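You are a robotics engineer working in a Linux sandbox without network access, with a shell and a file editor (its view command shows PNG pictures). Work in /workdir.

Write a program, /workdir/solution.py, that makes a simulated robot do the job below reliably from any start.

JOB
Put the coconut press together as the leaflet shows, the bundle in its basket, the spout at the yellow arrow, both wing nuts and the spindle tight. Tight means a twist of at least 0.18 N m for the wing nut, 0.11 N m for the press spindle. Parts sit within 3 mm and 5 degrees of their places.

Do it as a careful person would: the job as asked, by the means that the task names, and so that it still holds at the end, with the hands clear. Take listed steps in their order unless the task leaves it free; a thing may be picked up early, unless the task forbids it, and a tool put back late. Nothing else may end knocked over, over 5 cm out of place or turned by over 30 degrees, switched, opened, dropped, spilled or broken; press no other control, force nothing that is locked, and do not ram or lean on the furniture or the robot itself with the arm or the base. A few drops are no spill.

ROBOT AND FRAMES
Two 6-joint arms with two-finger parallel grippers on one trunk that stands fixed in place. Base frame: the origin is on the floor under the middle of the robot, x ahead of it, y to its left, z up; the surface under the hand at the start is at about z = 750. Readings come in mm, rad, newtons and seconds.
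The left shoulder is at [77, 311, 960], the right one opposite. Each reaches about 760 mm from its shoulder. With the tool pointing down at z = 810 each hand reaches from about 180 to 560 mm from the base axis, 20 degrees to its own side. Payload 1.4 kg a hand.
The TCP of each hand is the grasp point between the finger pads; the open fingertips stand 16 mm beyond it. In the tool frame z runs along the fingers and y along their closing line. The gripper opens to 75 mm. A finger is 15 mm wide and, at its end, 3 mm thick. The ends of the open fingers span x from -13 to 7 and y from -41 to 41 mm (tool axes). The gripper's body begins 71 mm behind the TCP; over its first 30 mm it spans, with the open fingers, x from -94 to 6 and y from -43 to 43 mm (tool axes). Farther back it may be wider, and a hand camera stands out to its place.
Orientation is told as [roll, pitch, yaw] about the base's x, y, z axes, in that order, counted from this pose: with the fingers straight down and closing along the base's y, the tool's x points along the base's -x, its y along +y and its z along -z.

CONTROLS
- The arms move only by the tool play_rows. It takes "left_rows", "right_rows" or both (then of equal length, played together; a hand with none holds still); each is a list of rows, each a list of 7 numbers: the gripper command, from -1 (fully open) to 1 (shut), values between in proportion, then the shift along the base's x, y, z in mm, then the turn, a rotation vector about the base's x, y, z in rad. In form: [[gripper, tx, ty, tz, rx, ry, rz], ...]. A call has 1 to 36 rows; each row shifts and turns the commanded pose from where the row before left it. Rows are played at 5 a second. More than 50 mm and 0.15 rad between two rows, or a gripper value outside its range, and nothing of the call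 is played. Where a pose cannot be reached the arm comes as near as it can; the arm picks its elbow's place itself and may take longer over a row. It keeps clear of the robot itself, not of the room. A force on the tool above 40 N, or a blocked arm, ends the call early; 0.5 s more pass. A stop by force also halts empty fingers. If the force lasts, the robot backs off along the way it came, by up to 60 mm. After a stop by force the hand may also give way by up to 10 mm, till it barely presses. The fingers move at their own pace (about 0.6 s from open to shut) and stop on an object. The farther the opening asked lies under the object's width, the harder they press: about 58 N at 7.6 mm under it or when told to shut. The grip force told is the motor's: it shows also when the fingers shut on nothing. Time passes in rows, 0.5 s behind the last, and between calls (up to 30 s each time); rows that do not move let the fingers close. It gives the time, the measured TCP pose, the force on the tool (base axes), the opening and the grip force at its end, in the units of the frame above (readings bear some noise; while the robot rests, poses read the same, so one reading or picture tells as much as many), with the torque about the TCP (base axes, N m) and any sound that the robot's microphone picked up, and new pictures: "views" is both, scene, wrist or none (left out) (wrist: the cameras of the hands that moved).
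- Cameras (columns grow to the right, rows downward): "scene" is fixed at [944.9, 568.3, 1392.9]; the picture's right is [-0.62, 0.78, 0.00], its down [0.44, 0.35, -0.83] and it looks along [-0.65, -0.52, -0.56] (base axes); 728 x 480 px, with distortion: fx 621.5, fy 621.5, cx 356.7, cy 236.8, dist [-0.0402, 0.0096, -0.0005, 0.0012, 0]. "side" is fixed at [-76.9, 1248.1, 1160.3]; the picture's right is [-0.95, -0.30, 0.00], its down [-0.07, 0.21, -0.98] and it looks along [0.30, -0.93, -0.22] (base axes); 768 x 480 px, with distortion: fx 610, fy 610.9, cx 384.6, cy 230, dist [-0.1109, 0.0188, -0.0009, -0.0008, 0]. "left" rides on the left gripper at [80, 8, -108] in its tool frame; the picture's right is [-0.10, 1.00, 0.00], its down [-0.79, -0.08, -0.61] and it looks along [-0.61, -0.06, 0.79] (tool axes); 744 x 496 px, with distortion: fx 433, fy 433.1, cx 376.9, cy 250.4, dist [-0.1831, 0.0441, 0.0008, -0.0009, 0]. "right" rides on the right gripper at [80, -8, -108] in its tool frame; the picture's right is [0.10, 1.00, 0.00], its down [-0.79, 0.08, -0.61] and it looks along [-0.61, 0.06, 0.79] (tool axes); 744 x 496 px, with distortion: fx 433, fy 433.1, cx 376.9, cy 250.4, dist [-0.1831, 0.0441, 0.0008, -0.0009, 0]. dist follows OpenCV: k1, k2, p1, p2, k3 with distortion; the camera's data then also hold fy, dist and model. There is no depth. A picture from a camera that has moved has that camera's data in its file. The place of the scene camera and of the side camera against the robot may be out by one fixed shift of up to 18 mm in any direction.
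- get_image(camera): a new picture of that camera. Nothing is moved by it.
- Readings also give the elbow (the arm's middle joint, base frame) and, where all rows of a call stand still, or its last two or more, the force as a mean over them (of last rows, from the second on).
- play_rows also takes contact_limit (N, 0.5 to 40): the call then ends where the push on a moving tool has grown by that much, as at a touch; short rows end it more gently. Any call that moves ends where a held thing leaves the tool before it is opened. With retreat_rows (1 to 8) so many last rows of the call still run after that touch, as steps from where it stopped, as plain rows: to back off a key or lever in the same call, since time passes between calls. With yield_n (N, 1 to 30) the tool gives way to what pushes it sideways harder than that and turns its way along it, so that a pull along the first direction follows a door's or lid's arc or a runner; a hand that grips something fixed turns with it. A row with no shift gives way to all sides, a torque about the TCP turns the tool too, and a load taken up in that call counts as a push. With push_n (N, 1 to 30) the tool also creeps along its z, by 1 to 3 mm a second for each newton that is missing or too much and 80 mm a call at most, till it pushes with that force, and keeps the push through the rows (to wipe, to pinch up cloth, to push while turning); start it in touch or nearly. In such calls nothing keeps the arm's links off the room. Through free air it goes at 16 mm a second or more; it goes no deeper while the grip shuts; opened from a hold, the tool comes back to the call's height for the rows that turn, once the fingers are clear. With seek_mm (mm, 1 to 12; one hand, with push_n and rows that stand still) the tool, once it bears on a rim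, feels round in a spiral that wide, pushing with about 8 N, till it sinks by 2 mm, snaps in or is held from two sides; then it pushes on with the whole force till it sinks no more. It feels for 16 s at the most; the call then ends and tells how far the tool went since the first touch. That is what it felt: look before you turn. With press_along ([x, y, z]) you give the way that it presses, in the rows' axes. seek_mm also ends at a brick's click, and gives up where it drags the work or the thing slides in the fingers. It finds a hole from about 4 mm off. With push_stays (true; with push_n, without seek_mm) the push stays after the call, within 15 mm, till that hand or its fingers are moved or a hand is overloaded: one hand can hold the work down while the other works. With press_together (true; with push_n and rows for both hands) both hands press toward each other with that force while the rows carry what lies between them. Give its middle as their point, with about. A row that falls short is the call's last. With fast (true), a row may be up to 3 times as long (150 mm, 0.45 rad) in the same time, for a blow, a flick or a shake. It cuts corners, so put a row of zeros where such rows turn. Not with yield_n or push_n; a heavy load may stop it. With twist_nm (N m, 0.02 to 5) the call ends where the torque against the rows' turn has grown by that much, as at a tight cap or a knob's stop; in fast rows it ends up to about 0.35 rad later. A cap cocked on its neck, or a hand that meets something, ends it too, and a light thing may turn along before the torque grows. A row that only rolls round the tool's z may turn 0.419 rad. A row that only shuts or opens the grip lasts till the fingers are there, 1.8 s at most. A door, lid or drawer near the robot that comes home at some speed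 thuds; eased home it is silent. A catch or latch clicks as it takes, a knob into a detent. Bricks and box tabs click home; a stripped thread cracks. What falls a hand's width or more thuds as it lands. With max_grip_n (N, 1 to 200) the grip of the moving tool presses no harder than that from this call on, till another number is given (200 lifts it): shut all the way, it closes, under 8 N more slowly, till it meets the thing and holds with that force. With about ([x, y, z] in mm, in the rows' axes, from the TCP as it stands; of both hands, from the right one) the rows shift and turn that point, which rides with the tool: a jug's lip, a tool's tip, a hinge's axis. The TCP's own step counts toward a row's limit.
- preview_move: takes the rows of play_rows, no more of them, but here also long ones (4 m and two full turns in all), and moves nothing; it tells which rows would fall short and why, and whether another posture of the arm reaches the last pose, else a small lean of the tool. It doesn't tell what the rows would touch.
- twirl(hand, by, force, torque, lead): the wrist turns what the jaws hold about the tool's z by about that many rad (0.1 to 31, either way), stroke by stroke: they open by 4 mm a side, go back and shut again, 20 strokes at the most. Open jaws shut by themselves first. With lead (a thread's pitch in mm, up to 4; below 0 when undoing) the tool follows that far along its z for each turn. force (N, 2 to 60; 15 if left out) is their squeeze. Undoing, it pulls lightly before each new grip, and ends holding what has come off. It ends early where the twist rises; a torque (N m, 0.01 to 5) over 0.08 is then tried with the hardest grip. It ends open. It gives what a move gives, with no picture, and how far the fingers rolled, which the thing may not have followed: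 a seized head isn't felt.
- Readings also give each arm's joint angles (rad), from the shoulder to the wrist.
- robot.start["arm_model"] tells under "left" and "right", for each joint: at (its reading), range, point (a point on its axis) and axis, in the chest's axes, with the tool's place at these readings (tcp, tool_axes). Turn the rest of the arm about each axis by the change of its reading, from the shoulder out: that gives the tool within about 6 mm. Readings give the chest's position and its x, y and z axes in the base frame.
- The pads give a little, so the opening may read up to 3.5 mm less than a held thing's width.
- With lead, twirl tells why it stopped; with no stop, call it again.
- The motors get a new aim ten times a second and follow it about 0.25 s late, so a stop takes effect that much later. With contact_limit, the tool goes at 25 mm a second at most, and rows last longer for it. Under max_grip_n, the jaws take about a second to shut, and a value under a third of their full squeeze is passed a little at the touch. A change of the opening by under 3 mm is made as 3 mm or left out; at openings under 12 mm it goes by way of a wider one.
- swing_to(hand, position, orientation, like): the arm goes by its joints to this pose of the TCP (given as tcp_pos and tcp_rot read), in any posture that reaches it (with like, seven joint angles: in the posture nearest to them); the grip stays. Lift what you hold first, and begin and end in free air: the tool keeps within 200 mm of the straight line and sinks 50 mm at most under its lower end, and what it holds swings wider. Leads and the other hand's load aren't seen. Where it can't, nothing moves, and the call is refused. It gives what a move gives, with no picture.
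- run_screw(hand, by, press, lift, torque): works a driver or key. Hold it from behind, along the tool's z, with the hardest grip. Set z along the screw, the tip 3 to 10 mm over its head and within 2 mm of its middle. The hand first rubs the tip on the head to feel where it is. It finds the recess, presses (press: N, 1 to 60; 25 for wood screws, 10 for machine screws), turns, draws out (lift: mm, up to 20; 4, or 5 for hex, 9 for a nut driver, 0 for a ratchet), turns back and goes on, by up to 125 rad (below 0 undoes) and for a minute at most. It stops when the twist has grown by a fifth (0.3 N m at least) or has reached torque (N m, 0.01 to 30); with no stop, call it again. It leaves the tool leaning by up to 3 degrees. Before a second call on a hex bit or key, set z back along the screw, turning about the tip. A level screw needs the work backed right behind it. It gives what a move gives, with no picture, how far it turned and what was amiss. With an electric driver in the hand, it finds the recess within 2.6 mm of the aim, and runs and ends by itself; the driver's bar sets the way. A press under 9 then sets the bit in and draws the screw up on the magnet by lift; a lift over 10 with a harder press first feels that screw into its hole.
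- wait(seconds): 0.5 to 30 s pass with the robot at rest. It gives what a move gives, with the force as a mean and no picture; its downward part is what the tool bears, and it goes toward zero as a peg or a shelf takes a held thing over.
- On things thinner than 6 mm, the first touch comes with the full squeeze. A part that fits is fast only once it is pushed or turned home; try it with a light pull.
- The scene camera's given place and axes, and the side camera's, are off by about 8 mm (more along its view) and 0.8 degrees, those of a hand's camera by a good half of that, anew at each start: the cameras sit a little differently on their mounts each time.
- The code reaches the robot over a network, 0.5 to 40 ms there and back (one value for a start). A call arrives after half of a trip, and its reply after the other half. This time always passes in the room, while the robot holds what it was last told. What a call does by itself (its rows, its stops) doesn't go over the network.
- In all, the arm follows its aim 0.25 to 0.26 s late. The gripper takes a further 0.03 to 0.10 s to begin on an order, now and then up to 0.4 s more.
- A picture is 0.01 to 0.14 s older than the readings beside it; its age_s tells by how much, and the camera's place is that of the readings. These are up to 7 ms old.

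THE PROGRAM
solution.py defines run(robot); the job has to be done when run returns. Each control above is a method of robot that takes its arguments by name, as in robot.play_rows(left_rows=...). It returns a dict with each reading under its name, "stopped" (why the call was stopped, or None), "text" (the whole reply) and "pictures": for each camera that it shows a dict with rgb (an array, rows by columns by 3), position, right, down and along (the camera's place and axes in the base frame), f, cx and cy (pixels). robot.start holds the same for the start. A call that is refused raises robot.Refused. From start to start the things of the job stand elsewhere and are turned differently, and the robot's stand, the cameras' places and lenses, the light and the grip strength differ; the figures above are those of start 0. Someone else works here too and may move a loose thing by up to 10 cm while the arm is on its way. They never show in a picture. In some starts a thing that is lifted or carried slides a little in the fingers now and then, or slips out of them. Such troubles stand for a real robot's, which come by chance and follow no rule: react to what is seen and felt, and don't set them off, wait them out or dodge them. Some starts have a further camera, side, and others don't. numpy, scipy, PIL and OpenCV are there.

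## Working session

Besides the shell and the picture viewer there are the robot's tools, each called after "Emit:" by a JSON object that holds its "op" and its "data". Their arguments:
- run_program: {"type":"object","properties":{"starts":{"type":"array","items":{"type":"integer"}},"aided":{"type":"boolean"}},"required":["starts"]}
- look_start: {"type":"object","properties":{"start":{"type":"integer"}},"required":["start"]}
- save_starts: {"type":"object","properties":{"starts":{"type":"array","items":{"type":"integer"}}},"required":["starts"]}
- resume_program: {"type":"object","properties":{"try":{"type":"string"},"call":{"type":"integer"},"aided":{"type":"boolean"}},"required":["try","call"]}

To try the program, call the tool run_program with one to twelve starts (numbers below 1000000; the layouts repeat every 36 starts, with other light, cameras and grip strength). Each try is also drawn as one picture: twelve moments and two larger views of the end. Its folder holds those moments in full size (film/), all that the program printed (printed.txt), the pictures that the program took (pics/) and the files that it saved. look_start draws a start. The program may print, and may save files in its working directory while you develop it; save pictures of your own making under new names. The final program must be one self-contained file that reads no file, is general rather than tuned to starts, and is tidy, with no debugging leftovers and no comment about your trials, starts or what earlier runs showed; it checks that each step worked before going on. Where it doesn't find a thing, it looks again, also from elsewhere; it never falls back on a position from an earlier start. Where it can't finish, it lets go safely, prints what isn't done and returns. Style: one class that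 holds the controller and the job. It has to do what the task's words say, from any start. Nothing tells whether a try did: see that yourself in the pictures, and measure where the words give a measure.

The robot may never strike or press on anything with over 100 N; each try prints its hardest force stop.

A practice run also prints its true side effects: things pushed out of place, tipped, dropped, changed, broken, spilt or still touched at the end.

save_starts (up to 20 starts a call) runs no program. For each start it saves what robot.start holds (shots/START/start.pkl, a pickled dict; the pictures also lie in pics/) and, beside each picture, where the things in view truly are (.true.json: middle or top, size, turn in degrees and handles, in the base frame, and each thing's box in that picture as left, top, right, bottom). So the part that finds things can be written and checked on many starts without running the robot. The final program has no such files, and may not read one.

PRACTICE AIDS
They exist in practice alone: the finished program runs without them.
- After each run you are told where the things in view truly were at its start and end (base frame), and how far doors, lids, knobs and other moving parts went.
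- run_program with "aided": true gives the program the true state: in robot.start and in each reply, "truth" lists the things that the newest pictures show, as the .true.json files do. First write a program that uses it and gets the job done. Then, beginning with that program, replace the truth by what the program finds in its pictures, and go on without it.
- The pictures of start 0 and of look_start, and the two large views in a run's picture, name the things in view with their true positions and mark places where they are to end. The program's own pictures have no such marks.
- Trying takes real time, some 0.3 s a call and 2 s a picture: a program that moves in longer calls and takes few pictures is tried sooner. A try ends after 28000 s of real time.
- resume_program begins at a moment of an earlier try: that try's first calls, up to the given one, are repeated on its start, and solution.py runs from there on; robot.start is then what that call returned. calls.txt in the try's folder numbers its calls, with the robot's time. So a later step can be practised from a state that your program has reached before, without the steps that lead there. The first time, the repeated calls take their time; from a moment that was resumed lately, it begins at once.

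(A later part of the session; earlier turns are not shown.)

```bash
cd /workdir; cat src/h_look.py src/i_grasp.py
```

```text
    # ------------------------------------------------------------ looking

    def picture(self, arm):
        view = prepare(self.robot.get_image(camera=arm.name)['pictures'][arm.name], arm)
        if not arm.mounted and arm.load is None:
            self.find_mount(view)
        return view

    def find_mount(self, view):
        """Finds how a camera sits on its hand from the outlines of the fingers."""
        camera = view.arm.camera
        mount, rates = camera.T, np.eye(len(self.spread))[camera.slot]
        for reach in (None, None, 4):
            gone = step_between(camera.T, mount)
            fit = match_edges(view, finger_edges(view, mount, view.arm.opening), np.diag(sigmas(5.5, .006) ** 2),
                              -gone, reach)
            mount = nudged(mount, fit.step)
        if fit.match > .65:
            self.learn(rates, fit.information / 3, (fit.vector + fit.information @ gone) / 3,
                       np.diag(sigmas(.15, .001) ** 2))
            view.arm.mounted = True

    def blinds(self, arm, but=()):
        """All that may hide something from a hand's camera."""
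        return self.bodies(but) + self.arm_bodies(self.other(arm)) + hand_bodies(self.place(arm), arm.opening)

    def track(self, view, thing, new=False):
        """Corrects the belief by a thing's edges. Tells whether it is there, or None if the picture cannot show it."""
        camera, T, body = self.place(view.arm.camera), self.place(thing), thing.shape
        rates = self.rates_against(thing, view.arm.camera)
        sight = (T - camera)[:3, 3]
        noise = body.rough ** 2 * block_diag(np.eye(3) + np.outer(sight, sight) * 2 / body.radius ** 2,
                                             np.eye(3) * 2 / body.radius ** 2)
        spread = rates @ self.spread @ rates.T + noise
        scope = FIRST_SCOPE if new else spread + np.diag(sigmas(1.2, .5 / body.radius) ** 2)
        fit = fit_shape(view, camera, T, body, scope, self.blinds(view.arm, [thing])) if norm(sight) < 650 else None
        if fit is None or (fit.margin < 0 and fit.shown < .6):
            return None
        if fit.margin < 0:
            thing.credit -= .35 * fit.shown * (thing.parent is None)
            return False
        step = step_between(T, fit.T)
        if step @ np.linalg.solve(np.eye(6) + fit.information @ spread, fit.information @ step) > 30:
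            self.doubt(thing, norm(step[:3]), norm(step[3:]))
        self.learn(rates, fit.information, fit.vector, noise)
        thing.credit = min(1., thing.credit + 2 * fit.shown * fit.margin)
        thing.last = carry(self.place(thing), body.middle)
        return True

    def find_heading(self, view, thing):
        """Turns a thing about its axis to where the picture shows its telltale, if that is not where it was."""
        camera, T, body = self.place(view.arm.camera), self.place(thing), thing.shape
        scope, blinds = np.diag(sigmas(2, .02) ** 2), self.blinds(view.arm, [thing])
        scope[3:, 3:] += np.outer(T[:3, 2], T[:3, 2]) * .1 ** 2
        angles, merits = circle(24)[:24 // body.ways], []
        for angle in angles:
            fit = fit_shape(view, camera, T @ about_z(angle), body, scope, blinds)
            merits.append(fit.telltale if fit and fit.match > body.match else 0)
            if merits[0] > .35:
                return
        if max(merits) > max(.45, merits[0] + .25):
            thing.T = thing.T @ about_z(angles[np.argmax(merits)])
            self.doubt(thing, 0, .15 * np.abs(thing.T[:3, 2]))

    def look(self, arm, things, turned=None):
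        """Takes a picture with a hand's camera and tells for each of the things whether it is where it should be."""
        view = self.picture(arm)
        if turned and turned.shape.ways:
            self.find_heading(view, turned)
        return [self.track(view, thing) for thing in things]

    def viewpoint(self, arm, points, away, but=(), bonus=lambda rays: -rays[:, 2], shun=()):
        """A posture from which the hand's camera sees the points from about that far, or None."""
        points, mount = np.reshape(points, (-1, 3)), arm.camera.T
        axes = Rotation.random(9000, self.dice).as_matrix()
        rays = axes @ mount[:3, :3] @ unit(np.array([0, -.27, 1]))
        ranges = away * self.dice.uniform(.9, 1.5, len(axes)) ** 2
        eyes = points.mean(0) - ranges[:, None] * rays
        q = self.posture_for(arm, pose(eyes - axes @ mount[:3, 3], axes))
        merit = bonus(rays) - np.abs(np.log(ranges / away)) - .12 * norm(q - arm.q, axis=1) - .2 * axes[:, 2, 2]
        fit = np.flatnonzero((leeway(q) > .1) & (np.abs(q[:, 4] - np.pi / 2) < .9) & (rays[:, 2] < 0))
        fit = fit[np.argsort(-merit[fit])][:400]
        bodies = self.obstacles(arm) + list(shun)
        fit = fit[self.room(arm, q[fit], bodies) > 25] if len(fit) else fit
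        for point in points:
            toward = eyes[fit] - point
            merit[fit] -= 2 / len(points) * (cast(self.obstacles(arm, but), point, unit(toward))[0] < ranges[fit])
        return q[fit[np.argmax(merit[fit])]] if len(fit) else None

    def nearer_arm(self, point):
        """The empty hand that is nearer to a point."""
        return min(self.arms, key=lambda arm: (arm.load is not None, norm(point - shoulder(arm.side))))

    def scan(self, arm):
        """Takes a picture and searches it for the things that are not known."""
        view = self.picture(arm)
        for thing in self.known():
            self.track(view, thing)
        camera = self.place(arm.camera)
        blinds = self.blinds(arm, [thing for thing in self.known() if thing.shape.level == TABLE])
        maps, sightings = chart(view, camera, blinds), []
        shot = Record(arm=arm, picture=view.picture, reply=self.reply, camera=camera)
        for body in {id(thing.shape): thing.shape for thing in self.things.values() if thing.credit <= 0}.values():
            for T, merit in search(view, camera, maps, body, self.dice):
                fit = merit > .4 and fit_shape(view, camera, T, body, FIRST_SCOPE, blinds)
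                if fit and fit.margin > 0 and (fit.telltale > .22 or not body.marked):
                    merit += fit.margin * min(fit.shown, .8 * fit.edges.weight.sum() / body.radius)
                    merit -= .1 * has_fallen(body, T) + .05 * max(fit.surprise - 2, 0)
                    sightings.append(Record(shot=shot, shape=body, T=T, middle=carry(T, body.middle), merit=merit))
        return sightings

    def recall(self, shot):
        """Goes back to the readings of an earlier picture, and gives that picture."""
        self.read(shot.reply)
        return prepare(shot.picture, shot.arm)

    def is_vacant(self, thing, T):
        """Whether the thing could be at this pose: within the arms' range, and not inside something else."""
        body, middle = thing.shape, carry(T, thing.shape.middle)
        others = [(self.place(other), other.shape) for other in self.known([thing]) if other.parent is not thing
                  and other.parent not in self.arms and (other.shape.level == TABLE) == (body.level == TABLE)]
        return (min(norm((middle - shoulder(side))[:2]) for side in (1, -1)) < 700
                and clearance([(B, b) for B, b in self.bounds if b is SURROUNDINGS], middle[None]) > 0
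                and clearance(others, carry(T, body.skin)) > -6
                and all(norm((carry(B, b.middle) - middle)[:2]) > .7 * (b.half[1] + body.half[1]) for B, b in others))

    def identify(self, sightings, things, least):
        """Takes for each unknown thing the best sighting that the other pictures bear out."""
        now, shots = self.reply, {id(sighting.shot): sighting.shot for sighting in sightings}

        def support(one):
            return one.merit + .2 * max([0] + [other.merit for other in sightings if other.shape is one.shape
                                               and other.shot is not one.shot and norm(other.middle - one.middle) < 20])

        for thing in things:
            for one in sorted((one for one in sightings if one.shape is thing.shape), key=support, reverse=True):
                if thing.credit > 0 or support(one) < least:
                    break
                view, last = self.recall(one.shot), thing.last
                change = self.place(view.arm.camera) @ inverse(one.shot.camera)
                T = nudged(one.T, FLAT * step_between(one.T, change @ one.T))
                if self.is_vacant(thing, T):
                    self.assume(thing, T, sigmas([40, 40, 4], [.12, .12, .3]) * thing.shape.freedom + sigmas(.1, .001))
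                    thing.credit = .5 if self.track(view, thing, new=True) else 0.
                    for shot in shots.values():
                        if thing.credit > 0 and shot is not one.shot:
                            self.track(self.recall(shot), thing)
                    thing.last = thing.last if thing.credit > 0 else last
                one.merit = -1
        self.read(now)

    def find(self, thing):
        """Searches for a thing that is not known: where it was last, round about, and all over the bench."""
        sightings = []
        for count in range(24):
            if thing.credit > 0:
                return
            spot = self.dice.uniform([260, -500, TABLE], [560, 500, TABLE])
            if thing.last is not None and (count < 6 or count % 3 == 0):
                spot[:2] = thing.last[:2] + self.dice.normal(size=2) * min(25 * count, 120)
            arm = self.nearer_arm(spot)
            if self.go_and_see(arm, spot + 20 * Z, 300):
                sightings += self.scan(arm)
                self.identify(sightings, self.things.values(), max(.5, .8 - .05 * count))
        if thing.credit <= 0:
            raise RuntimeError(f'the {thing.name} is nowhere to be seen')

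    def survey(self):
        """Looks over the whole bench from above with both hands, and finds all that is on it."""
        sightings = []
        for arm in self.arms:
            self.park(arm)
        for arm in self.arms:
            for q in (PARKED, *SURVEY):
                self.travel(arm, q)
                sightings += self.scan(arm)
            self.park(arm)
        boards = [thing for thing in self.things.values() if thing.shape is TRAY]
        self.identify(sightings, [self.base] + boards, .6)
        for board in boards:
            self.find(board)
        right, left = sorted((self.place(board)[:3, 3] for board in boards), key=lambda point: point[1])
        self.bounds = [(pose((left + right) / 2, turn(turn_onto(Y, unit(left - right)) * Z)), SURROUNDINGS)]
        self.identify(sightings, self.things.values(), .58)
        for thing in self.things.values():
            if thing.credit < 1 and thing.shape is not SOCKET:
                self.inspect(thing)
        self.bounds += [(self.place(thing), PEG) for thing in self.known() if thing.shape is TUBE]

    def go_and_see(self, arm, point, away, but=()):
        """Brings an empty hand's camera to where it sees a point; tells whether there is such a place."""
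        self.park(self.other(arm))
        q = self.viewpoint(arm, point, away, but)
        if q is not None:
            arm.grip = 75.
            self.travel(arm, q)
        return q is not None

    def inspect(self, thing):
        """Takes a close look at a thing; one that is not where it was is searched for."""
        for _ in range(6):
            self.find(thing)
            middle = carry(self.place(thing), thing.shape.middle)
            arm = self.nearer_arm(middle)
            self.go_and_see(arm, middle, 170 + thing.shape.radius, [thing])
            self.doubt(thing, 3, .05)
            there = self.look(arm, self.known([thing]) + [thing], thing)[-1]
            if there:
                return
            if there is not None:
                self.lose(thing)
        raise RuntimeError(f'the {thing.name} cannot be made out')

    # ------------------------------------------------------------ taking and putting down

    def merits(self, arm, thing, poses, grips, rise, widest=RELEASE, back=APPROACH, least=.3):
        """How well (0 to 1) the arm could hold the thing at each pose by each grip, lift it and draw back from it."""
        tools = (poses[:, None] @ grips.tool).reshape(-1, 4, 4)
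        openings = np.tile(np.minimum(grips.opening, widest), len(poses))
        bodies, merit = self.bodies([thing]), 1. * (tools[:, 2, 2] < .6)
        stages = [(lift, 0) for lift in np.linspace(rise, 0, int(rise / 25) + 2)] + [(0, back), (0, back / 2)] * (back > 0)
        for with_room, (lift, back), opening in product((False, True), stages, np.unique(openings)):
            rows = np.flatnonzero((merit > 0) & (openings == opening))
            for some in np.array_split(rows, len(rows) // 1000 + 1) if len(rows) else ():
                q = self.posture_for(arm, raised(tools[some], lift) @ pose(-back * Z))
                ease = ramp(self.room(arm, q, bodies, opening), least, 4) if with_room else ramp(leeway(q), .03, .3)
                merit[some] = np.minimum(merit[some], ease)
        return (merit * ramp(-tools[:, 2, 2], -.6, 1.)).reshape(len(poses), len(grips.tool))

    def spare_places(self, thing, count=80):
        """Poses in which the thing could be put down on a free part of a board."""
        body, boards = thing.shape, [self.place(board) for board in self.things.values() if board.shape is TRAY]
        spots = self.dice.uniform(-1, 1, (5 * count, 3)) * (TRAY.half - body.half[0] - 8) * [1, 1, 0] + BOARD * Z
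        poses = np.array(boards)[self.dice.integers(len(boards), size=len(spots))] @ pose(spots)
        rest = pose(-carry(body.rests[0], body.middle) * [1, 1, 0]) @ body.rests[0]
        poses = poses @ about_z(self.dice.uniform(0, 2 * np.pi, len(spots))) @ rest
        others = [(T, other) for T, other in self.bodies([thing]) + self.bounds if other is not TRAY]
        return poses[clearance(others, carry(poses, body.skin)) > 15][:count]

    def plan_grip(self, thing, goals, rise, lift, enough):
        """The arm and the grip by which to take the thing, and where to put it down first if no grip serves both ends."""
        grips, here = grips_of(thing.shape), self.place(thing)[None]
        taking = [self.merits(arm, thing, here, grips, lift, 75)[0] * grips.worth for arm in self.arms]

        def best(arm, merit, count, poses, rise):
            rows = np.argsort(-merit * self.dice.uniform(.3, 1, len(merit)))[:np.clip(np.count_nonzero(merit), 1, count)]
            both = merit[rows] * self.merits(arm, thing, poses, subset(grips, rows), rise)
            return both.max(1), rows[both.argmax(1)]

        plans = [Record(merit=merit, arm=arm, row=row, stopover=None) for arm, merits in zip(self.arms, taking)
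                 for merit, row in zip(*best(arm, merits, 500, goals, rise))]
        if max(plan.merit for plan in plans) < enough:
            places = self.spare_places(thing)
            onward = np.max([best(arm, self.merits(arm, thing, goals, grips, rise).max(0) * grips.worth, 120, places,
                                  LIFT)[0] for arm in self.arms], 0)
            plans += [Record(merit=.5 * min(merit, onward[k] + .01 * merit), arm=arm, row=row, stopover=places[k])
                      for arm, merits in zip(self.arms, taking)
                      for k, (merit, row) in enumerate(zip(*best(arm, merits, 60, places, LIFT)))]
        plan = max(plans, key=lambda plan: plan.merit)
        if plan.merit <= 0:
            raise RuntimeError(f'no hand can take the {thing.name}')
        plan.grip = subset(grips, plan.row)
        return plan

    def still_there(self, arm, thing, T):
        """Looks whether the thing is still at this pose, and keeps track of its neighbours too."""
        self.doubt(thing, 3, .04)
        if self.look(arm, self.known([thing]) + [thing])[-1] is False:
            self.lose(thing)
        step = step_between(T, self.place(thing))
        return thing.credit > 0 and norm(step[:3]) < 10 and norm(step[3:]) < .25

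    def take(self, arm, thing, grip):
        """Shuts the hand on the thing; tells whether it has it."""
        self.park(self.other(arm))
        planned, arm.grip = self.place(thing), grip.opening
        if self.travel(arm, self.posture_for(arm, planned @ grip.tool @ pose(-APPROACH * Z))):
            return False
        if not self.still_there(arm, thing, planned):
            return False
        self.glide(arm, self.place(thing) @ grip.tool)
        self.doubt(thing, 1, .02)
        there = self.look(arm, [thing])[0] is not False
        if there and self.miss(arm, self.place(thing) @ grip.tool) > 2.5:
            self.glide(arm, self.place(thing) @ grip.tool)
        if there and self.miss(arm, self.place(thing) @ grip.tool) < 7:
            self.set_grip(arm, 0, 4, max_grip_n=thing.shape.squeeze)
            if max(grip.width - 6, .3 * grip.width) < arm.opening < grip.opening - 9:
                self.attach(thing, arm)
                arm.held, arm.gape = arm.opening, grip.opening
                return True
        self.draw_back(arm, grip.opening)
        distrust(thing.shape, grip)
        return False

    def check_load(self, arm):
        """Looks how the load sits in the fingers."""
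        thing, view = arm.load, self.picture(arm)
        for shift, rotation in ((2, .06), (6, .25)):
            self.doubt(thing, shift, rotation)
            if self.track(view, thing):
                break

    def draw_back(self, arm, opening):
        self.set_grip(arm, opening)
        self.glide(arm, self.place(arm) @ pose(-APPROACH * Z))

    def let_go(self, arm, parent=None):
        """Eases the arm off, opens the hand and draws it back."""
        thing = arm.load
        self.play(arm, np.tile(arm.q + np.clip(arm.aim - arm.q, -FRICTION / 2, FRICTION / 2), (2, 1)))
        self.attach(thing, parent)
        self.draw_back(arm, min(arm.gape, RELEASE))
        self.doubt(thing, 1.5, .03)

    def held_merits(self, arm, poses, rise):
        """The merits of the present grip for bringing the load to each of these poses."""
        grip = Record(tool=inverse(arm.load.T)[None], opening=np.array([arm.gape]))
        return self.merits(arm, arm.load, poses, grip, rise, least=-3)[:, 0]

    def bring(self, arm, T):
        """Carries the load to this pose; tells whether it got there."""
        cut = self.travel(arm, np.clip(self.posture_for(arm, T @ inverse(arm.load.T)), LOWEST, HIGHEST))
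        self.check_load(arm)
        return cut is None

    def put_down(self, arm, T=None):
        """Sets the load down on a board: at this pose if the grip allows it, or else wherever it does."""
        thing = arm.load
        if T is None or self.held_merits(arm, T[None], LIFT)[0] <= 0:
            places = self.spare_places(thing, 200)
            T = places[self.held_merits(arm, places, LIFT).argmax()]
        if self.bring(arm, raised(T, LIFT)):
            self.glide(arm, raised(T, -3.) @ inverse(thing.T), .25)
            self.let_go(arm)
            self.doubt(thing, 3, .1)
            self.look(arm, [thing])

    def park(self, arm):
        if norm(arm.q - PARKED) > .15:
            self.travel(arm, PARKED)

    def fetch(self, thing, seats, rise):
        """Gets the thing into a hand that can bring it to one of these seats on the base; gives the arm and the seat."""
        enough = .1
        for _ in range(10):
            arm = thing.parent
            if arm not in self.arms:
                self.inspect(thing)
                lift = rise if thing.parent is self.base else LIFT
                plan = self.plan_grip(thing, self.place(self.base) @ seats, rise, lift, enough)
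                arm = plan.arm
                if not self.take(arm, thing, plan.grip):
                    continue
                self.glide(arm, raised(self.place(arm), lift))
                self.check_load(arm)
                if plan.stopover is not None:
                    self.put_down(arm, plan.stopover)
                    enough /= 5
                    continue
            merits = self.held_merits(arm, self.place(self.base) @ seats, rise)
            if merits.max() > 0:
                return arm, seats[merits.argmax()]
            self.put_down(arm)
        raise RuntimeError(f'the {thing.name} could not be picked up')
```

```bash
cd /workdir; cat src/j_fit.py src/k_screw.py src/l_job.py; cat tools/dev.py tools/full.py tools/build.py
```

```text
    # ------------------------------------------------------------ fitting parts

    def press_parts(self):
        return [self.base] + [thing for thing in self.known() if thing.parent is self.base]

    def watch(self, arm, points, sweep):
        """Brings the other hand's camera to where it sees these points from the side, clear of these tool poses."""
        watcher, own = self.other(arm), unit(points.mean(0) - self.place(arm.camera)[:3, 3])
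        shun = [(T, HAND_SPACE) for T in sweep]
        q = self.viewpoint(watcher, points, 190 + .5 * norm(np.ptp(points, axis=0)), self.press_parts() + [arm.load],
                           lambda rays: -1.5 * (rays @ own) ** 2 - 2 * (rays[:, 2] + .45) ** 2, shun)
        if q is not None:
            watcher.grip = 75.
            self.travel(watcher, q)

    def look_twice(self, arm, shift, rotation):
        """Looks with both cameras at the press and at the load, which may have slid by about so much."""
        self.doubt(arm.load, shift, rotation)
        self.doubt(self.base, .3, .003)
        seen = [self.look(viewer, self.press_parts() + [arm.load], arm.load if viewer is arm else None)
                for viewer in (arm, self.other(arm))]
        if self.base.credit <= 0:
            raise InterruptedError
        if not (seen[0][-1] or seen[1][-1]):
            self.check_load(arm)

    def hover(self, arm, seat, height, within):
        """Holds the load this high over its seat on the base, as both cameras see it."""
        for _ in range(5):
            self.look_twice(arm, .4, .01)
            target = raised(self.place(self.base) @ seat, height) @ inverse(arm.load.T)
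            miss = self.miss(arm, target)
            if miss > 4:
                self.glide(arm, target, .3)
            self.arrive(arm, target, -Z, within, 6)
            if miss < 2.5:
                break

    def offset(self, thing, seat):
        """How far the thing is from a seat on the base: sideways, and upward."""
        T = inverse(self.place(self.base) @ seat) @ self.place(thing)
        return norm(T[:2, 3]), T[2, 3]

    def lower(self, arm, by, pace):
        """Goes straight on down with the same lead of the aim."""
        self.drive(arm, self.line(arm, raised(self.place(arm), -by)), pace, arm.aim - arm.q)

    def set_in(self, arm, seat, step):
        """Lines the load up and lowers it; lets go if it has gone home, and else lifts it again."""
        thing, top = arm.load, step.hovers[-1]
        for height in step.hovers:
            self.hover(arm, seat, height, step.within)
        self.lower(arm, min(top + 4, 16), .1)
        for _ in range(4):
            height = self.offset(thing, seat)[1]
            if 1 < height < max(top - 8, 4):
                self.lower(arm, height + 4, .3)
        self.look_twice(arm, 1.5, .03)
        aside, height = self.offset(thing, seat)
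        if aside < 2.5 and height < 2.5:
            self.let_go(arm, self.base)
            for viewer in self.arms:
                self.look(viewer, self.press_parts(), thing)
        else:
            self.glide(arm, raised(self.place(arm), step.hovers[0] + 10 - height))

    def sits(self, step):
        """Whether a step's part is believed to be in its place."""
        thing = self.things[step.name]
        T = inverse(self.place(self.base) @ step.seats[0]) @ self.place(thing)
        return (thing.parent is self.base and norm(T[:2, 3]) < 3 and T[2, 3] < 3.5 and lean_of(T) < step.lean
                and (thing.shape.ways != 1 or abs(yaw_of(T)) < .06))

    def fit(self, step):
        """Puts a step's part in its place."""
        thing, rise = self.things[step.name], step.hovers[0] + 14
        arm, seat = self.fetch(thing, step.seats, rise)
        goal = self.place(self.base) @ seat
        if self.bring(arm, raised(goal, rise)):
            self.watch(arm, carry(raised(goal, rise - 18), guides_of(thing.shape)),
                       raised(goal, np.linspace(0, rise, 3)) @ inverse(thing.T))
            for _ in range(4):
                if arm.load:
                    self.set_in(arm, seat, step)

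    # ------------------------------------------------------------ screwing

    def upright(self, thing):
        T = self.place(thing)
        return pose(T[:3, 3]) @ about_z(yaw_of(T))

    def plan_stroke(self, arm, thing, T):
        """The grip from which the arm can turn a part at this pose farthest, and how far."""
        grips = thing.shape.twists
        merit = self.merits(arm, thing, T @ about_z(np.arange(30) * -.13), grips, STROKE_LIFT, back=0, least=-3)
        merit = np.minimum.accumulate(merit * (merit > .27)) ** .2
        best = np.argmax(merit.sum(0) * grips.worth)
        return subset(grips, best), .13 * max(np.count_nonzero(merit[:, best]) - 1, 0)

    def arc(self, arm, thing, tool, start, end):
        """The postures in which the tool goes round the part's axis, from one angle to another."""
        axis = self.upright(thing)
        angles = np.linspace(start, end, int(abs(end - start) / .06) + 2)
        q = self.posture_for(arm, axis @ about_z(angles) @ inverse(axis) @ tool)
        return np.clip(q[leeway(q) >= min(.02, leeway(q).max())], LOWEST, HIGHEST)

    def turned_since(self, arm, T):
        """The angle by which the tool has gone clockwise since it had this pose."""
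        return 2 - wrapped(yaw_of(self.place(arm) @ inverse(T)) + 2)

    def regrip(self, arm, thing, grip):
        """Takes the open hand back round the part and shuts it there; tells whether it has the part as planned."""
        now, planned = self.place(arm), self.upright(thing)
        above, arm.grip = raised(planned @ grip.tool, STROKE_LIFT), grip.opening
        if norm((now - above)[:3, 3]) > 40:
            self.park(self.other(arm))
            if self.travel(arm, self.posture_for(arm, above)):
                return False
        else:
            back = self.arc(arm, thing, above, -self.turned_since(arm, above), 0)
            self.drive(arm, np.vstack([self.line(arm, raised(now, above[2, 3] - now[2, 3])), back]), .16, spin=2.5)
        self.doubt(thing, [.1, .1, .4], [.005, .005, .1])
        self.doubt(self.base, .3, .003)
        seen = self.look(arm, [self.base, self.things['beam'], thing], thing)[-1]
        thing.credit -= 0 if seen else .3
        if min(thing.credit, self.base.credit) <= 0:
            raise InterruptedError
        if not seen or abs(yaw_of(inverse(planned) @ self.upright(thing))) > .2:
            return False
        self.glide(arm, self.upright(thing) @ grip.tool, .3, spin=1)
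        self.set_grip(arm, 0, max_grip_n=200)
        return -4 < arm.opening - grip.width < 3

    def torque_on(self, arm, thing):
        """The twist (N m) with which the part resists the hand."""
        force, torque = (np.array(self.reply[arm.name + name]) for name in ('_ft_force', '_wrist_torque'))
        return torque[2] + np.cross((self.place(arm) - self.place(thing))[:3, 3], force)[2] / 1000

    def tighten(self, arm, thing, angle, torque):
        """Turns on in small steps, by this angle at most; tells whether the part came to resist with this torque."""
        felt = [0.]
        for q in self.arc(arm, thing, self.place(arm), 0, -angle)[1:]:
            if np.mean(felt[-2:]) > torque or (len(felt) > 5 and max(felt) < .12) or self.play(arm, np.tile(q, (2, 1))):
                break
            felt.append(self.torque_on(arm, thing))
        self.play(arm, np.linspace(arm.aim, arm.q, 3)[1:])
        return np.mean(felt[-2:]) > torque

    def stroke(self, arm, thing, angle, step):
        """Turns the part in the fingers clockwise, slowly when it is nearly down; tells whether it got tight."""
        start = self.place(arm)
        far = thing.T[2, 3] > step.tight + 1.2 + .6 * thing.shape.pitch
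        tight = self.drive(arm, self.arc(arm, thing, raised(start, -1.5), 0, -angle), spin=2.2 if far else .9,
                           twist_nm=.25 if far else .14)
        tight = 'torque' in str(tight) and self.tighten(
            arm, thing, np.clip(angle - self.turned_since(arm, start) + .1, .1, 1.), step.torque)
        turned = self.turned_since(arm, start)
        thing.T = raised(thing.T, -turned / (2 * np.pi) * thing.shape.pitch) @ about_z(-turned)
        return tight

    def screw(self, step):
        """Runs a part down its thread stroke by stroke; tells whether it got tight where it should."""
        thing = self.things[step.name]
        arm = max(self.arms, key=lambda arm: sum(self.plan_stroke(arm, thing, T)[1]
                                                 for T in self.upright(thing) @ about_z(circle(8)[:4])))
        for _ in range(70):
            grip, angle = self.plan_stroke(arm, thing, self.upright(thing))
            if angle == 0:
                return False
            tight = self.regrip(arm, thing, grip) and self.stroke(arm, thing, angle, step)
            self.set_grip(arm, grip.opening)
            if tight and thing.T[2, 3] < step.tight + 2 * thing.shape.pitch:
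                self.draw_back(arm, grip.opening)
                return True
        return False

    # ------------------------------------------------------------ the steps in their order

    def pull_base_near(self):
        """If a rod is too far off to have a nut turned on it, slides the base along the line of its rods."""
        self.find(self.base)
        poses = self.place(self.base) @ pose(np.outer(sorted(np.arange(-130, 131, 5), key=abs), X))
        rods = carry(poses, RODS[:, :3, 3])
        reach = np.min([norm((rods - shoulder(arm.side))[..., :2], axis=-1) for arm in self.arms], 0).max(1)
        if reach[0] < SCREWING_REACH + 15 or any(arm.load for arm in self.arms):
            return
        self.inspect(self.base)
        free = clearance(self.bodies(self.press_parts()), carry(poses, BASE.skin))
        goal = poses[np.argmin(np.maximum(reach, SCREWING_REACH) + 1000 * (free < min(4, free[0])))]
        plan = self.plan_grip(self.base, goal[None], 0, 0, 0)
        if norm((goal - poses[0])[:3, 3]) > 10 and self.take(plan.arm, self.base, plan.grip):
            for _ in range(2):
                left = (goal - self.place(self.base))[:3, 3] * [1, 1, 0]
                if norm(left) > 6:
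                    self.glide(plan.arm, pose(left + 10 * unit(left) + 22 * Z) @ self.place(plan.arm), .25)
            self.let_go(plan.arm)
            T = self.place(self.base)
            self.assume(self.base, pose([*T[:2, 3], TABLE]) @ about_z(yaw_of(T)), sigmas([6, 6, .1], [.001, .001, .1]))
            self.inspect(self.base)

    def do_step(self, step):
        thing = self.things[step.name]
        for _ in range(7):
            try:
                self.pull_base_near()
                if thing.parent is self.base:
                    thing.credit = 1.
                    self.inspect(thing)
                if not self.sits(step):
                    self.fit(step)
                if self.sits(step) and (not step.torque or self.screw(step)):
                    return
            except InterruptedError:
                continue
        raise RuntimeError(f'the {thing.name} does not ' + ('get tight' if self.sits(step) else 'go into its place'))

    def stand_clear(self):
        for arm in self.arms:
            with suppress(InterruptedError):
                if arm.load:
                    self.put_down(arm)
            self.park(arm)

    def run(self):
        steps = list(STEPS)
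        try:
            self.survey()
            while steps:
                self.do_step(steps[0])
                steps.pop(0)
        except (RuntimeError, self.robot.Refused) as trouble:
            print(f'Stopped because {trouble}. Not done: ' + ', '.join(step.name for step in steps) + '.')
        self.stand_clear()


def run(robot):
    PressJob(robot).run()
import pickle,time,traceback,os
np.set_printoptions(precision=2,suppress=True,linewidth=220)
LOG=open(os.environ.get('LOGF','log.txt'),'w');NOW=[0,0]
def say(*a): print('%4d %6.1f'%tuple(NOW),*a,file=LOG,flush=True)
class Spy:
    def __init__(s,r):
        s.r=r;s.start=dict(r.start);s.Refused=r.Refused;s.truth={};s.note(r.start)
        if len(s.start.get('pictures',{}))<3: s.start['pictures']=pickle.load(open('/workdir/shots/0/start.pkl','rb'))['pictures']
    def note(s,o):
        s.o=o;NOW[1]=o.get('t',NOW[1])
        for n in {t['name'] for t in o.get('truth',[])}: s.truth[n]=[t for t in o['truth'] if t['name']==n]
    def __getattr__(s,n):
        def f(**k):
            o=getattr(s.r,n)(**k);NOW[0]+=1;s.note(o)
            x=[l for l in o['text'].split('\n') if not l.startswith(('t:','left_','right_','chest','left joints','right joints'))]
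            x=[l for l in x if not l.startswith('stops so far')]
            if x and n!='get_image': say('TEXT',n,' | '.join(x)[:700])
            return o
        return f
_fit=fit_shape;LAST=[None]
def fit_shape(*a,**k):
    LAST[0]=_fit(*a,**k);return LAST[0]
def fmt(st): return '[%s]'%' '.join('%.1f'%x for x in st*[1,1,1,57.3,57.3,57.3])
class Dev(PressJob):
    def picture(s,arm):
        v=super().picture(arm);v.n=v.picture['n']=NOW[0];v.im=np.ascontiguousarray(s.robot.o['pictures'][arm.name]['rgb'][...,::-1]).copy();v.pic=s.robot.o['pictures'][arm.name]
        cv2.imwrite('v%04d.jpg'%v.n,v.im);s.dump('s%04d'%v.n,dict(v.pic,rgb=cv2.imencode('.png',v.im)[1]),arm.name);return v
    def dump(s,name,*more):
        st=dict(spread=s.spread.astype(np.float64),frames={f.name:{k:(getattr(v,'name',None) if k=='parent' else v) for k,v in vars(f).items() if k!='shape'} for f in s.frames},
          arms={a.name:{k:(getattr(v,'name',None) if k=='load' else v) for k,v in vars(a).items() if k not in('camera','reply')} for a in s.arms},more=more,now=list(NOW),
          rest={k:v for k,v in vars(s).items() if k not in('robot','spread','frames','arms','left','right','things','base','reply','bounds')},bounds=[(T,[n for n in('UNSURVEYED','SURROUNDINGS','PEG') if globals()[n] is b][0]) for T,b in s.bounds])
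        pickle.dump(st,open(name+'.pkl','wb'))
    def load(s,path):
        st=pickle.load(open(path,'rb'));s.spread=st['spread'];by={f.name:f for f in [*s.frames,*s.arms]};by[None]=None;vars(s).update(st['rest']);s.bounds=[(T,globals()[n]) for T,n in st['bounds']]
        for n,d in [*st['frames'].items(),*st['arms'].items()]: vars(by[n]).update({k:by[v] if k in('parent','load') else v for k,v in d.items()})
        NOW[:]=st['now'];return st['more']
    def track(s,v,t,new=False):
        T=s.place(t);t0=time.process_time();LAST[0]=None;r=super().track(v,t,new);f=LAST[0]
        if f is not None:
            say('  NEW' if new else ' see',v.arm.name[0],t.name,r,'m%.2f w%.0f t%.2f'%(f.match,f.edges.weight.sum(),f.telltale),fmt(step_between(T,f.T)),'->',s.place(t)[:3,3].round(1),'y%.1f l%.1f'%(57.3*yaw_of(s.place(t)),57.3*lean_of(s.place(t))))
            if not hasattr(v,'im'): v.n=v.picture['n'];v.im=cv2.imread('v%04d.jpg'%v.n)
            for p,n,m,w in zip(f.edges.pixels,f.edges.normals,f.edges.rates@f.step,f.votes): cv2.circle(v.im,tuple(((p+m*n)*16).astype(int)),10,(255*(1-w),255*w*bool(r),255*(1-w*bool(r))),-1,cv2.LINE_AA,4)
            cv2.imwrite('v%04d.jpg'%v.n,v.im)
        return r
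    def travel(s,arm,goal,*a,**k):
        t0=time.process_time();r=super().travel(arm,goal,*a,**k);say('travel',arm.name[0],s.place(arm)[:3,3].round(),r or '','err',fmt(step_between(tool_pose(arm.side,goal),arm.told)),'cpu%.1f'%(time.process_time()-t0));return r
    def miss(s,arm,target):
        say('  miss',fmt(step_between(target,s.place(arm))),((arm.aim-arm.q)*1e3).round());return super().miss(arm,target)
def run(robot):
    j=J[0]=Dev(Spy(robot))
    try: main(j)
    except Exception: say(traceback.format_exc());print(traceback.format_exc()[-600:])
    say('cpu',time.process_time())
def spy(name,show=lambda s,r,*a:r):
    f=getattr(Dev,name)
    def g(s,*a,**k):
        t0=time.process_time();r=f(s,*a,**k);say(name,*[x.name for x in a if hasattr(x,'name')],'=>',show(s,r,*a),'cpu%.1f'%(time.process_time()-t0));return r
    setattr(Dev,name,g)
J=[None]
def wr(arm): return 'F%s M%s o%.1f'%(np.array(J[0].reply[arm.name+'_ft_force']),np.array(J[0].reply[arm.name+'_wrist_torque']),arm.opening)
def rel(s,t): return fmt(step_between(np.eye(4),inverse(s.place(s.base))@s.place(t))*[1,1,1,0,0,0])[:-13]+'] y%.1f l%.1f'%(57.3*yaw_of(inverse(s.place(s.base))@s.place(t)),57.3*lean_of(s.place(t)))
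spy('plan_grip',lambda s,r,t,*a:'%s m%.2f tcp%s z%s x%s stop%s'%(r.arm.name,r.merit,r.grip.tool[:3,3].round(),(s.place(t)@r.grip.tool)[:3,2],(s.place(t)@r.grip.tool)[:3,0],None if r.stopover is None else r.stopover[:3,3].round()))
spy('take',lambda s,r,arm,t,g:(r,wr(arm),r and fmt(step_between(inverse(g.tool),t.T))))
spy('check_load',lambda s,r,arm:'lean %.1f o%.1f'%(57.3*lean_of(s.place(arm.load)),arm.opening))
spy('lower',lambda s,r,arm,by,*a:'%.1f %s rel%s'%(by,wr(arm),rel(s,arm.load)))
spy('hover',lambda s,r,arm,*a:rel(s,arm.load))
spy('set_in',lambda s,r,arm,seat,st:('HELD' if arm.load else 'released',rel(s,s.things[st.name])))
spy('regrip',lambda s,r,arm,t,g:'%s yaw %.0f lean %.0f o%.1f %s %s'%(r,57.3*yaw_of(g.tool),57.3*np.arccos(-g.tool[2,2]),arm.opening,fmt(step_between(s.upright(t)@g.tool,s.place(arm))),rel(s,t)))
spy('stroke',lambda s,r,arm,t,a,*m:'%s %.0f %s'%(r,57.3*a,wr(arm)))
spy('torque_on',lambda s,r,arm,t:'%.2f o%.1f'%(r,arm.opening))
spy('tighten');spy('screw');spy('lose');spy('put_down');spy('survey',lambda s,r:[t.name for t in s.things.values() if t.credit<=0])
spy('scan',lambda s,r,arm:len(r))
_do=Dev.do_step
def do_step(s,st):
    say('=====',st.name);s.dump('cp_'+st.name.replace(' ','_'));_do(s,st)
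Dev.do_step=do_step
def main(j): j.run()
import glob,sys
s=''.join(open(f).read() for f in sorted(glob.glob('/workdir/src/[a-z]_*.py')))
for f in sys.argv[1:]: s+='\n'+open('/workdir/tools/'+f+'.py').read()
open('/workdir/solution.py','w').write(s);compile(s,'solution.py','exec');print(s.count('\n'),'lines')
```

```bash
cd /workdir/tools; cat ed.py mock.py lg; sed -n 1,25p t.py; cat env.py; cat replay.py | head -40; ls ../tmp | head -60; df -h /workdir | tail -1
```

```text
def ed(f,*pairs):
    p='/workdir/'+(f if '/' in f else 'src/'+f+'.py');s=open(p).read()
    for a,b in zip(pairs[::2],pairs[1::2]):
        assert s.count(a)==1,(f,s.count(a),a[:80])
        s=s.replace(a,b)
    open(p,'w').write(s)
from replay import *
class Ideal:
    class Refused(Exception): pass
    def __init__(s,k): s.start=truth.start(k%36);s.T={h:told_tool(s.start,h) for h in('left','right')};s.o={h:75 for h in s.T};s.t=0;s.width=0
    def play_rows(s,fast=False,**k):
        for h in s.T:
            for r in k.get(h+'_rows',[]):
                r=np.array(r);assert norm(r[1:4])<=50*(1+2*fast) and norm(r[4:])<=.15*(1+2*fast),r
                s.T[h]=nudged(s.T[h],r[1:]);s.o[h]=(1-r[0])*37.5 or s.width;s.t+=.2
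        s.t+=.5;o=dict(t=s.t,text='',stopped=None)
        for h,T in s.T.items(): o.update({h+'_tcp_pos':T[:3,3],h+'_tcp_rot':Rotation.from_matrix(T[:3,:3]@DOWN).as_euler('xyz'),h+'_grip_width':s.o[h],h+'_ft_force':[0,0,0],h+'_wrist_torque':[0,0,.5]})
        return o
class Mock(Dev):
    def picture(s,arm): s.robot.r.t+=.3;s.pics+=1;return Record(arm=arm)
    def track(s,*a,**k): return True
    def find_heading(s,*a): pass
    def survey(s): pass
    def dump(s,*a): pass
    def take(s,arm,t,g): s.robot.r.width=g.width;return super().take(arm,t,g)
    def regrip(s,arm,t,g): s.robot.r.width=g.width;s.strokes[-1]+=1;return super().regrip(arm,t,g)
    def do_step(s,st): s.step=st;s.strokes+=[0]*(st.torque>0);super().do_step(st)
    def plan_grip(s,t,*a):
        p=super().plan_grip(t,*a);s.notes+=' %s:%s%.2f%s'%(t.name.split()[-1][:3],p.arm.name[0],p.merit,'' if p.stopover is None else '>');return p
    def let_go(s,arm,parent=None):
        t=arm.load;super().let_go(arm,parent)
        if parent is s.base: t.T[2,3]=s.step.seats[0][2,3]
        elif t is not s.base: t.T[2,3]+=3
    def drive(s,arm,*a,**k):
        r=super().drive(arm,*a,**k)
        return 'torque' if 'twist_nm' in k and s.things[s.step.name].T[2,3]<s.step.tight else r
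import env;env.FRICTION*=0.01
if __name__=='__main__':
  for s in map(int,sys.argv[1:]):
    r=Ideal(s);j=J[0]=Mock(Spy(r));j.load('/workdir/tmp/belief%d.pkl'%s);j.notes='';j.strokes=[];j.pics=0;say('START',s);t0=time.time()
    for a in j.arms: r.T[a.name]=a.told;a.aim=a.q.copy();a.grip=75.
    j.read(r.play_rows())
    try: j.run()
    except Exception: print(traceback.format_exc()[-700:])
    print(s,'t%.0f cpu%.0f pics%d'%(r.t,time.time()-t0,j.pics),j.notes,j.strokes,flush=True)
#!/bin/bash
# lg RUN [from] [to]
grep -v " see " /workdir/runs/$1*/log.txt | grep -v "  miss" | awk -v a=${2:-0} -v b=${3:-99999} '($1+0>=a && $1+0<=b) || $1!~/^[0-9]+$/' | cut -c1-${W:-190}
from mock import *
def setup(s,upto):
    r=Ideal(s);j=J[0]=Mock(Spy(r));j.load('/workdir/tmp/belief%d.pkl'%s)
    for st in STEPS:
        if st.name==upto: return j,st
        j.assume(j.things[st.name],st.seats[0],sigmas(.3,.003),j.base)
if __name__=='__main__':
  for s in (7,21,10,0):
    j,st=setup(s,'bundle');t=j.things['bundle'];g=grips_of(BUNDLE);goals=j.place(j.base)@st.seats
    if s==7:
        print(len(g.tool))
        for T,w in zip(g.tool,g.worth):
            if T[2,2]<-.7 and T[1,1]>0:
                m,r=hand_balls(63);m2,r2=hand_balls(60);print(T[:3,3].round(1),T[:3,2],w,'%.1f %.1f'%(clearance(j.bodies([t]),carry(goals[3]@T,m),r),clearance(j.bodies([t]),carry(goals[3]@T,m2),r2)))
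    for arm in j.arms:
        m=j.merits(arm,t,goals,g,88);h=j.merits(arm,t,j.place(t)[None],g,LIFT,75)[0];k=m.max(0)>0
        print(s,arm.name,np.flatnonzero(k),m.max(0)[k],h[k],'lean %.0f'%(57*lean_of(t.T)),t.T[:3,3].round())
import os;os.environ["OMP_NUM_THREADS"]=os.environ["OPENBLAS_NUM_THREADS"]="1"
import glob,pickle,sys,time
_s=''.join(open(f).read() for f in sorted(glob.glob('/workdir/src/[a-z]_*.py')));open('/workdir/tmp/all.py','w').write(_s);exec(compile(_s,'/workdir/tmp/all.py','exec'))
np.set_printoptions(precision=2,suppress=True,linewidth=200)
from mont import mont
import truth
def bgr(v): return np.ascontiguousarray(np.clip(v.rgb,0,255).astype(np.uint8)[...,::-1])
def draw(img,e,votes=None,k=1):
    for i,p in enumerate(e.pixels):
        v=1 if votes is None else votes[i]
        cv2.circle(img,tuple((((p+.5)*k-.5)*16).astype(int)),12,(255*(1-v),255*v,255*(1-v)),-1,cv2.LINE_AA,4)
    return img
from env import *
import os
D='/workdir/tmp/'+os.environ.get('WD','w0');os.makedirs(D,exist_ok=True);os.chdir(D);import env;exec(open('/workdir/tools/dev.py').read(),vars(env));from env import *
KEY={'press base':'base','spouted drip pan':'pan','punched press basket':'basket','grated coconut bundle':'bundle','pressing plate':'plate','spacer tube':'tube','cross beam':'beam','wing nut':'nut','press spindle':'spindle','coconut press parts board':'board'}
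def reply_of(st):
    o={}
    for n,a in st['arms'].items():
        o[n+'_tcp_pos']=a['told'][:3,3];o[n+'_tcp_rot']=Rotation.from_matrix(a['told'][:3,:3]@DOWN).as_euler('xyz');o[n+'_grip_width']=a['opening']
    return o
class Fake:
    Refused=Exception
    def __init__(s,k): s.start=truth.start(k%36)
    def get_image(s,camera): s.o={'pictures':{camera:s.pic}};return s.o
def frames(d,j):
    for f in sorted(glob.glob(d+'/s0*.pkl')):
        st=pickle.load(open(f,'rb'));pic,h=st['more'];pic=dict(pic,rgb=cv2.imdecode(pic['rgb'],1)[...,::-1])
        j.read(reply_of(st));j.robot.pic=pic;yield int(f[-8:-4]),getattr(j,h)
def nearest(s,name,T,body):
    L=[t for t in truth.things(s%36) if KEY.get(t['name'])==name.split()[-1]]
    if not L: return 999,0
    t=min(L,key=lambda t:norm((carry(T,body.middle)-t['centre'])[:2]))
    dy=np.degrees(wrapped((yaw_of(T)-np.radians(t['yaw']+90*('board' in name)))*body.ways))/max(1,body.ways)
    return norm((carry(T,body.middle)-t['centre'])[:2]),dy
a.png
all.py
b.png
belief0.pkl
belief1.pkl
belief10.pkl
belief11.pkl
belief12.pkl
belief13.pkl
belief14.pkl
belief15.pkl
belief16.pkl
belief17.pkl
belief18.pkl
belief19.pkl
belief2.pkl
belief20.pkl
belief21.pkl
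belief22.pkl
belief23.pkl
belief3.pkl
belief4.pkl
belief5.pkl
belief6.pkl
belief7.pkl
belief8.pkl
belief9.pkl
log.txt
m.png
o0
o1
scenes0.jpg
scenes1.jpg
scenes2.jpg
v0001.jpg
v0002.jpg
v0005.jpg
v0007.jpg
v0009.jpg
v0011.jpg
v0014.jpg
v0017.jpg
v0019.jpg
v0021.jpg
w0
w1
/dev/vda        252G  4.4G   77G   6% /
```

```bash
cd /workdir; ls -la --time-style=full-iso runs/025_start24 | head -12; ls -ld --time-style=full-iso runs/02[345]_*; grep -n "=====" runs/025_start24/log.txt runs/025_start27/log.txt; tail -1 runs/025_start24/log.txt; du -sh runs
```

```text
total 148772
drwxr-xr-x  4 agent agent   16384 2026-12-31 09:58:21.130884595 +0000 .
drwxr-xr-x 52 agent agent    4096 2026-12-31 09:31:03.506815523 +0000 ..
-rw-r--r--  1 agent agent   15290 1970-01-01 00:00:00.000000000 +0000 calls.txt
-rw-r--r--  1 agent agent  173404 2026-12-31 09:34:18.605629609 +0000 cp_basket.pkl
-rw-r--r--  1 agent agent  173483 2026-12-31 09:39:54.946837938 +0000 cp_beam.pkl
-rw-r--r--  1 agent agent  173446 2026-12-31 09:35:13.631668557 +0000 cp_bundle.pkl
-rw-r--r--  1 agent agent  173489 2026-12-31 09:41:00.168408599 +0000 cp_first_nut.pkl
-rw-r--r--  1 agent agent  173485 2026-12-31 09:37:41.484156569 +0000 cp_first_tube.pkl
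-rw-r--r--  1 agent agent  173350 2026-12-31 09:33:27.971847013 +0000 cp_pan.pkl
-rw-r--r--  1 agent agent  173484 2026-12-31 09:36:52.510281670 +0000 cp_plate.pkl
-rw-r--r--  1 agent agent  173493 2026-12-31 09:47:47.030081899 +0000 cp_second_nut.pkl
drwxr-xr-x 4 agent agent  4096 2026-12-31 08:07:07.814603126 +0000 runs/023_start0
drwxr-xr-x 4 agent agent  4096 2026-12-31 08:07:33.362604203 +0000 runs/023_start1
drwxr-xr-x 4 agent agent  4096 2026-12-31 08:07:21.722603712 +0000 runs/023_start10
drwxr-xr-x 4 agent agent  4096 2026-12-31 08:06:58.782602745 +0000 runs/023_start11
drwxr-xr-x 4 agent agent  4096 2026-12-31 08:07:35.794604306 +0000 runs/023_start2
drwxr-xr-x 4 agent agent  4096 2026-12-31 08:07:06.922040610 +0000 runs/023_start3
drwxr-xr-x 4 agent agent  4096 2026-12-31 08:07:36.382604331 +0000 runs/023_start4
drwxr-xr-x 4 agent agent  4096 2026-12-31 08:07:16.889599929 +0000 runs/023_start5
drwxr-xr-x 4 agent agent  4096 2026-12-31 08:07:20.794603673 +0000 runs/023_start6
drwxr-xr-x 4 agent agent  4096 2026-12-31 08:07:33.962604229 +0000 runs/023_start7
drwxr-xr-x 4 agent agent  4096 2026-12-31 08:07:07.094603095 +0000 runs/023_start8
drwxr-xr-x 4 agent agent  4096 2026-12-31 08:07:25.046603852 +0000 runs/023_start9
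drwxr-xr-x 4 agent agent  4096 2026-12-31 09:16:05.322777639 +0000 runs/024_start12
drwxr-xr-x 4 agent agent  4096 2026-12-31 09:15:37.682776473 +0000 runs/024_start13
drwxr-xr-x 4 agent agent  4096 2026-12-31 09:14:55.186774681 +0000 runs/024_start14
drwxr-xr-x 4 agent agent  4096 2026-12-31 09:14:28.006773534 +0000 runs/024_start15
drwxr-xr-x 4 agent agent  4096 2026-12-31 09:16:52.578779632 +0000 runs/024_start16
drwxr-xr-x 4 agent agent  4096 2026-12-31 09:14:52.650774574 +0000 runs/024_start17
drwxr-xr-x 4 agent agent  4096 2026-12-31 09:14:32.042773704 +0000 runs/024_start18
drwxr-xr-x 4 agent agent  4096 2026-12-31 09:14:47.258774346 +0000 runs/024_start19
drwxr-xr-x 4 agent agent  4096 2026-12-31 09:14:18.474773132 +0000 runs/024_start20
drwxr-xr-x 4 agent agent  4096 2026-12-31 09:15:23.790775887 +0000 runs/024_start21
drwxr-xr-x 4 agent agent  4096 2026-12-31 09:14:07.374772664 +0000 runs/024_start22
drwxr-xr-x 4 agent agent  4096 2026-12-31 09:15:49.750776982 +0000 runs/024_start23
drwxr-xr-x 4 agent agent 16384 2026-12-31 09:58:21.130884595 +0000 runs/025_start24
drwxr-xr-x 4 agent agent  4096 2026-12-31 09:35:09.450825896 +0000 runs/025_start25
drwxr-xr-x 4 agent agent 20480 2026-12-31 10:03:16.694897061 +0000 runs/025_start27
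runs/025_start24/log.txt:103:  30   89.4 ===== pan
runs/025_start24/log.txt:157:  61  132.8 ===== basket
runs/025_start24/log.txt:227:  95  185.4 ===== bundle
runs/025_start24/log.txt:340: 148  277.3 ===== plate
runs/025_start24/log.txt:409: 183  327.7 ===== first tube
runs/025_start24/log.txt:486: 215  381.1 ===== second tube
runs/025_start24/log.txt:566: 250  437.9 ===== beam
runs/025_start24/log.txt:654: 289  497.1 ===== first nut
runs/025_start24/log.txt:842: 435  755.4 ===== second nut
runs/025_start24/log.txt:1014: 563  980.5 ===== spindle
runs/025_start27/log.txt:108:  33   92.4 ===== pan
runs/025_start27/log.txt:207: 100  188.4 ===== basket
runs/025_start27/log.txt:267: 127  228.1 ===== bundle
runs/025_start27/log.txt:375: 179  312.0 ===== plate
runs/025_start27/log.txt:442: 212  364.6 ===== first tube
runs/025_start27/log.txt:517: 247  422.3 ===== second tube
runs/025_start27/log.txt:636: 304  499.2 ===== beam
runs/025_start27/log.txt:719: 340  554.5 ===== first nut
runs/025_start27/log.txt:974: 552  905.5 ===== second nut
runs/025_start27/log.txt:1154: 700 1170.9 ===== spindle
 696 1203.0 cpu 156.223482353
2.5G	runs
```

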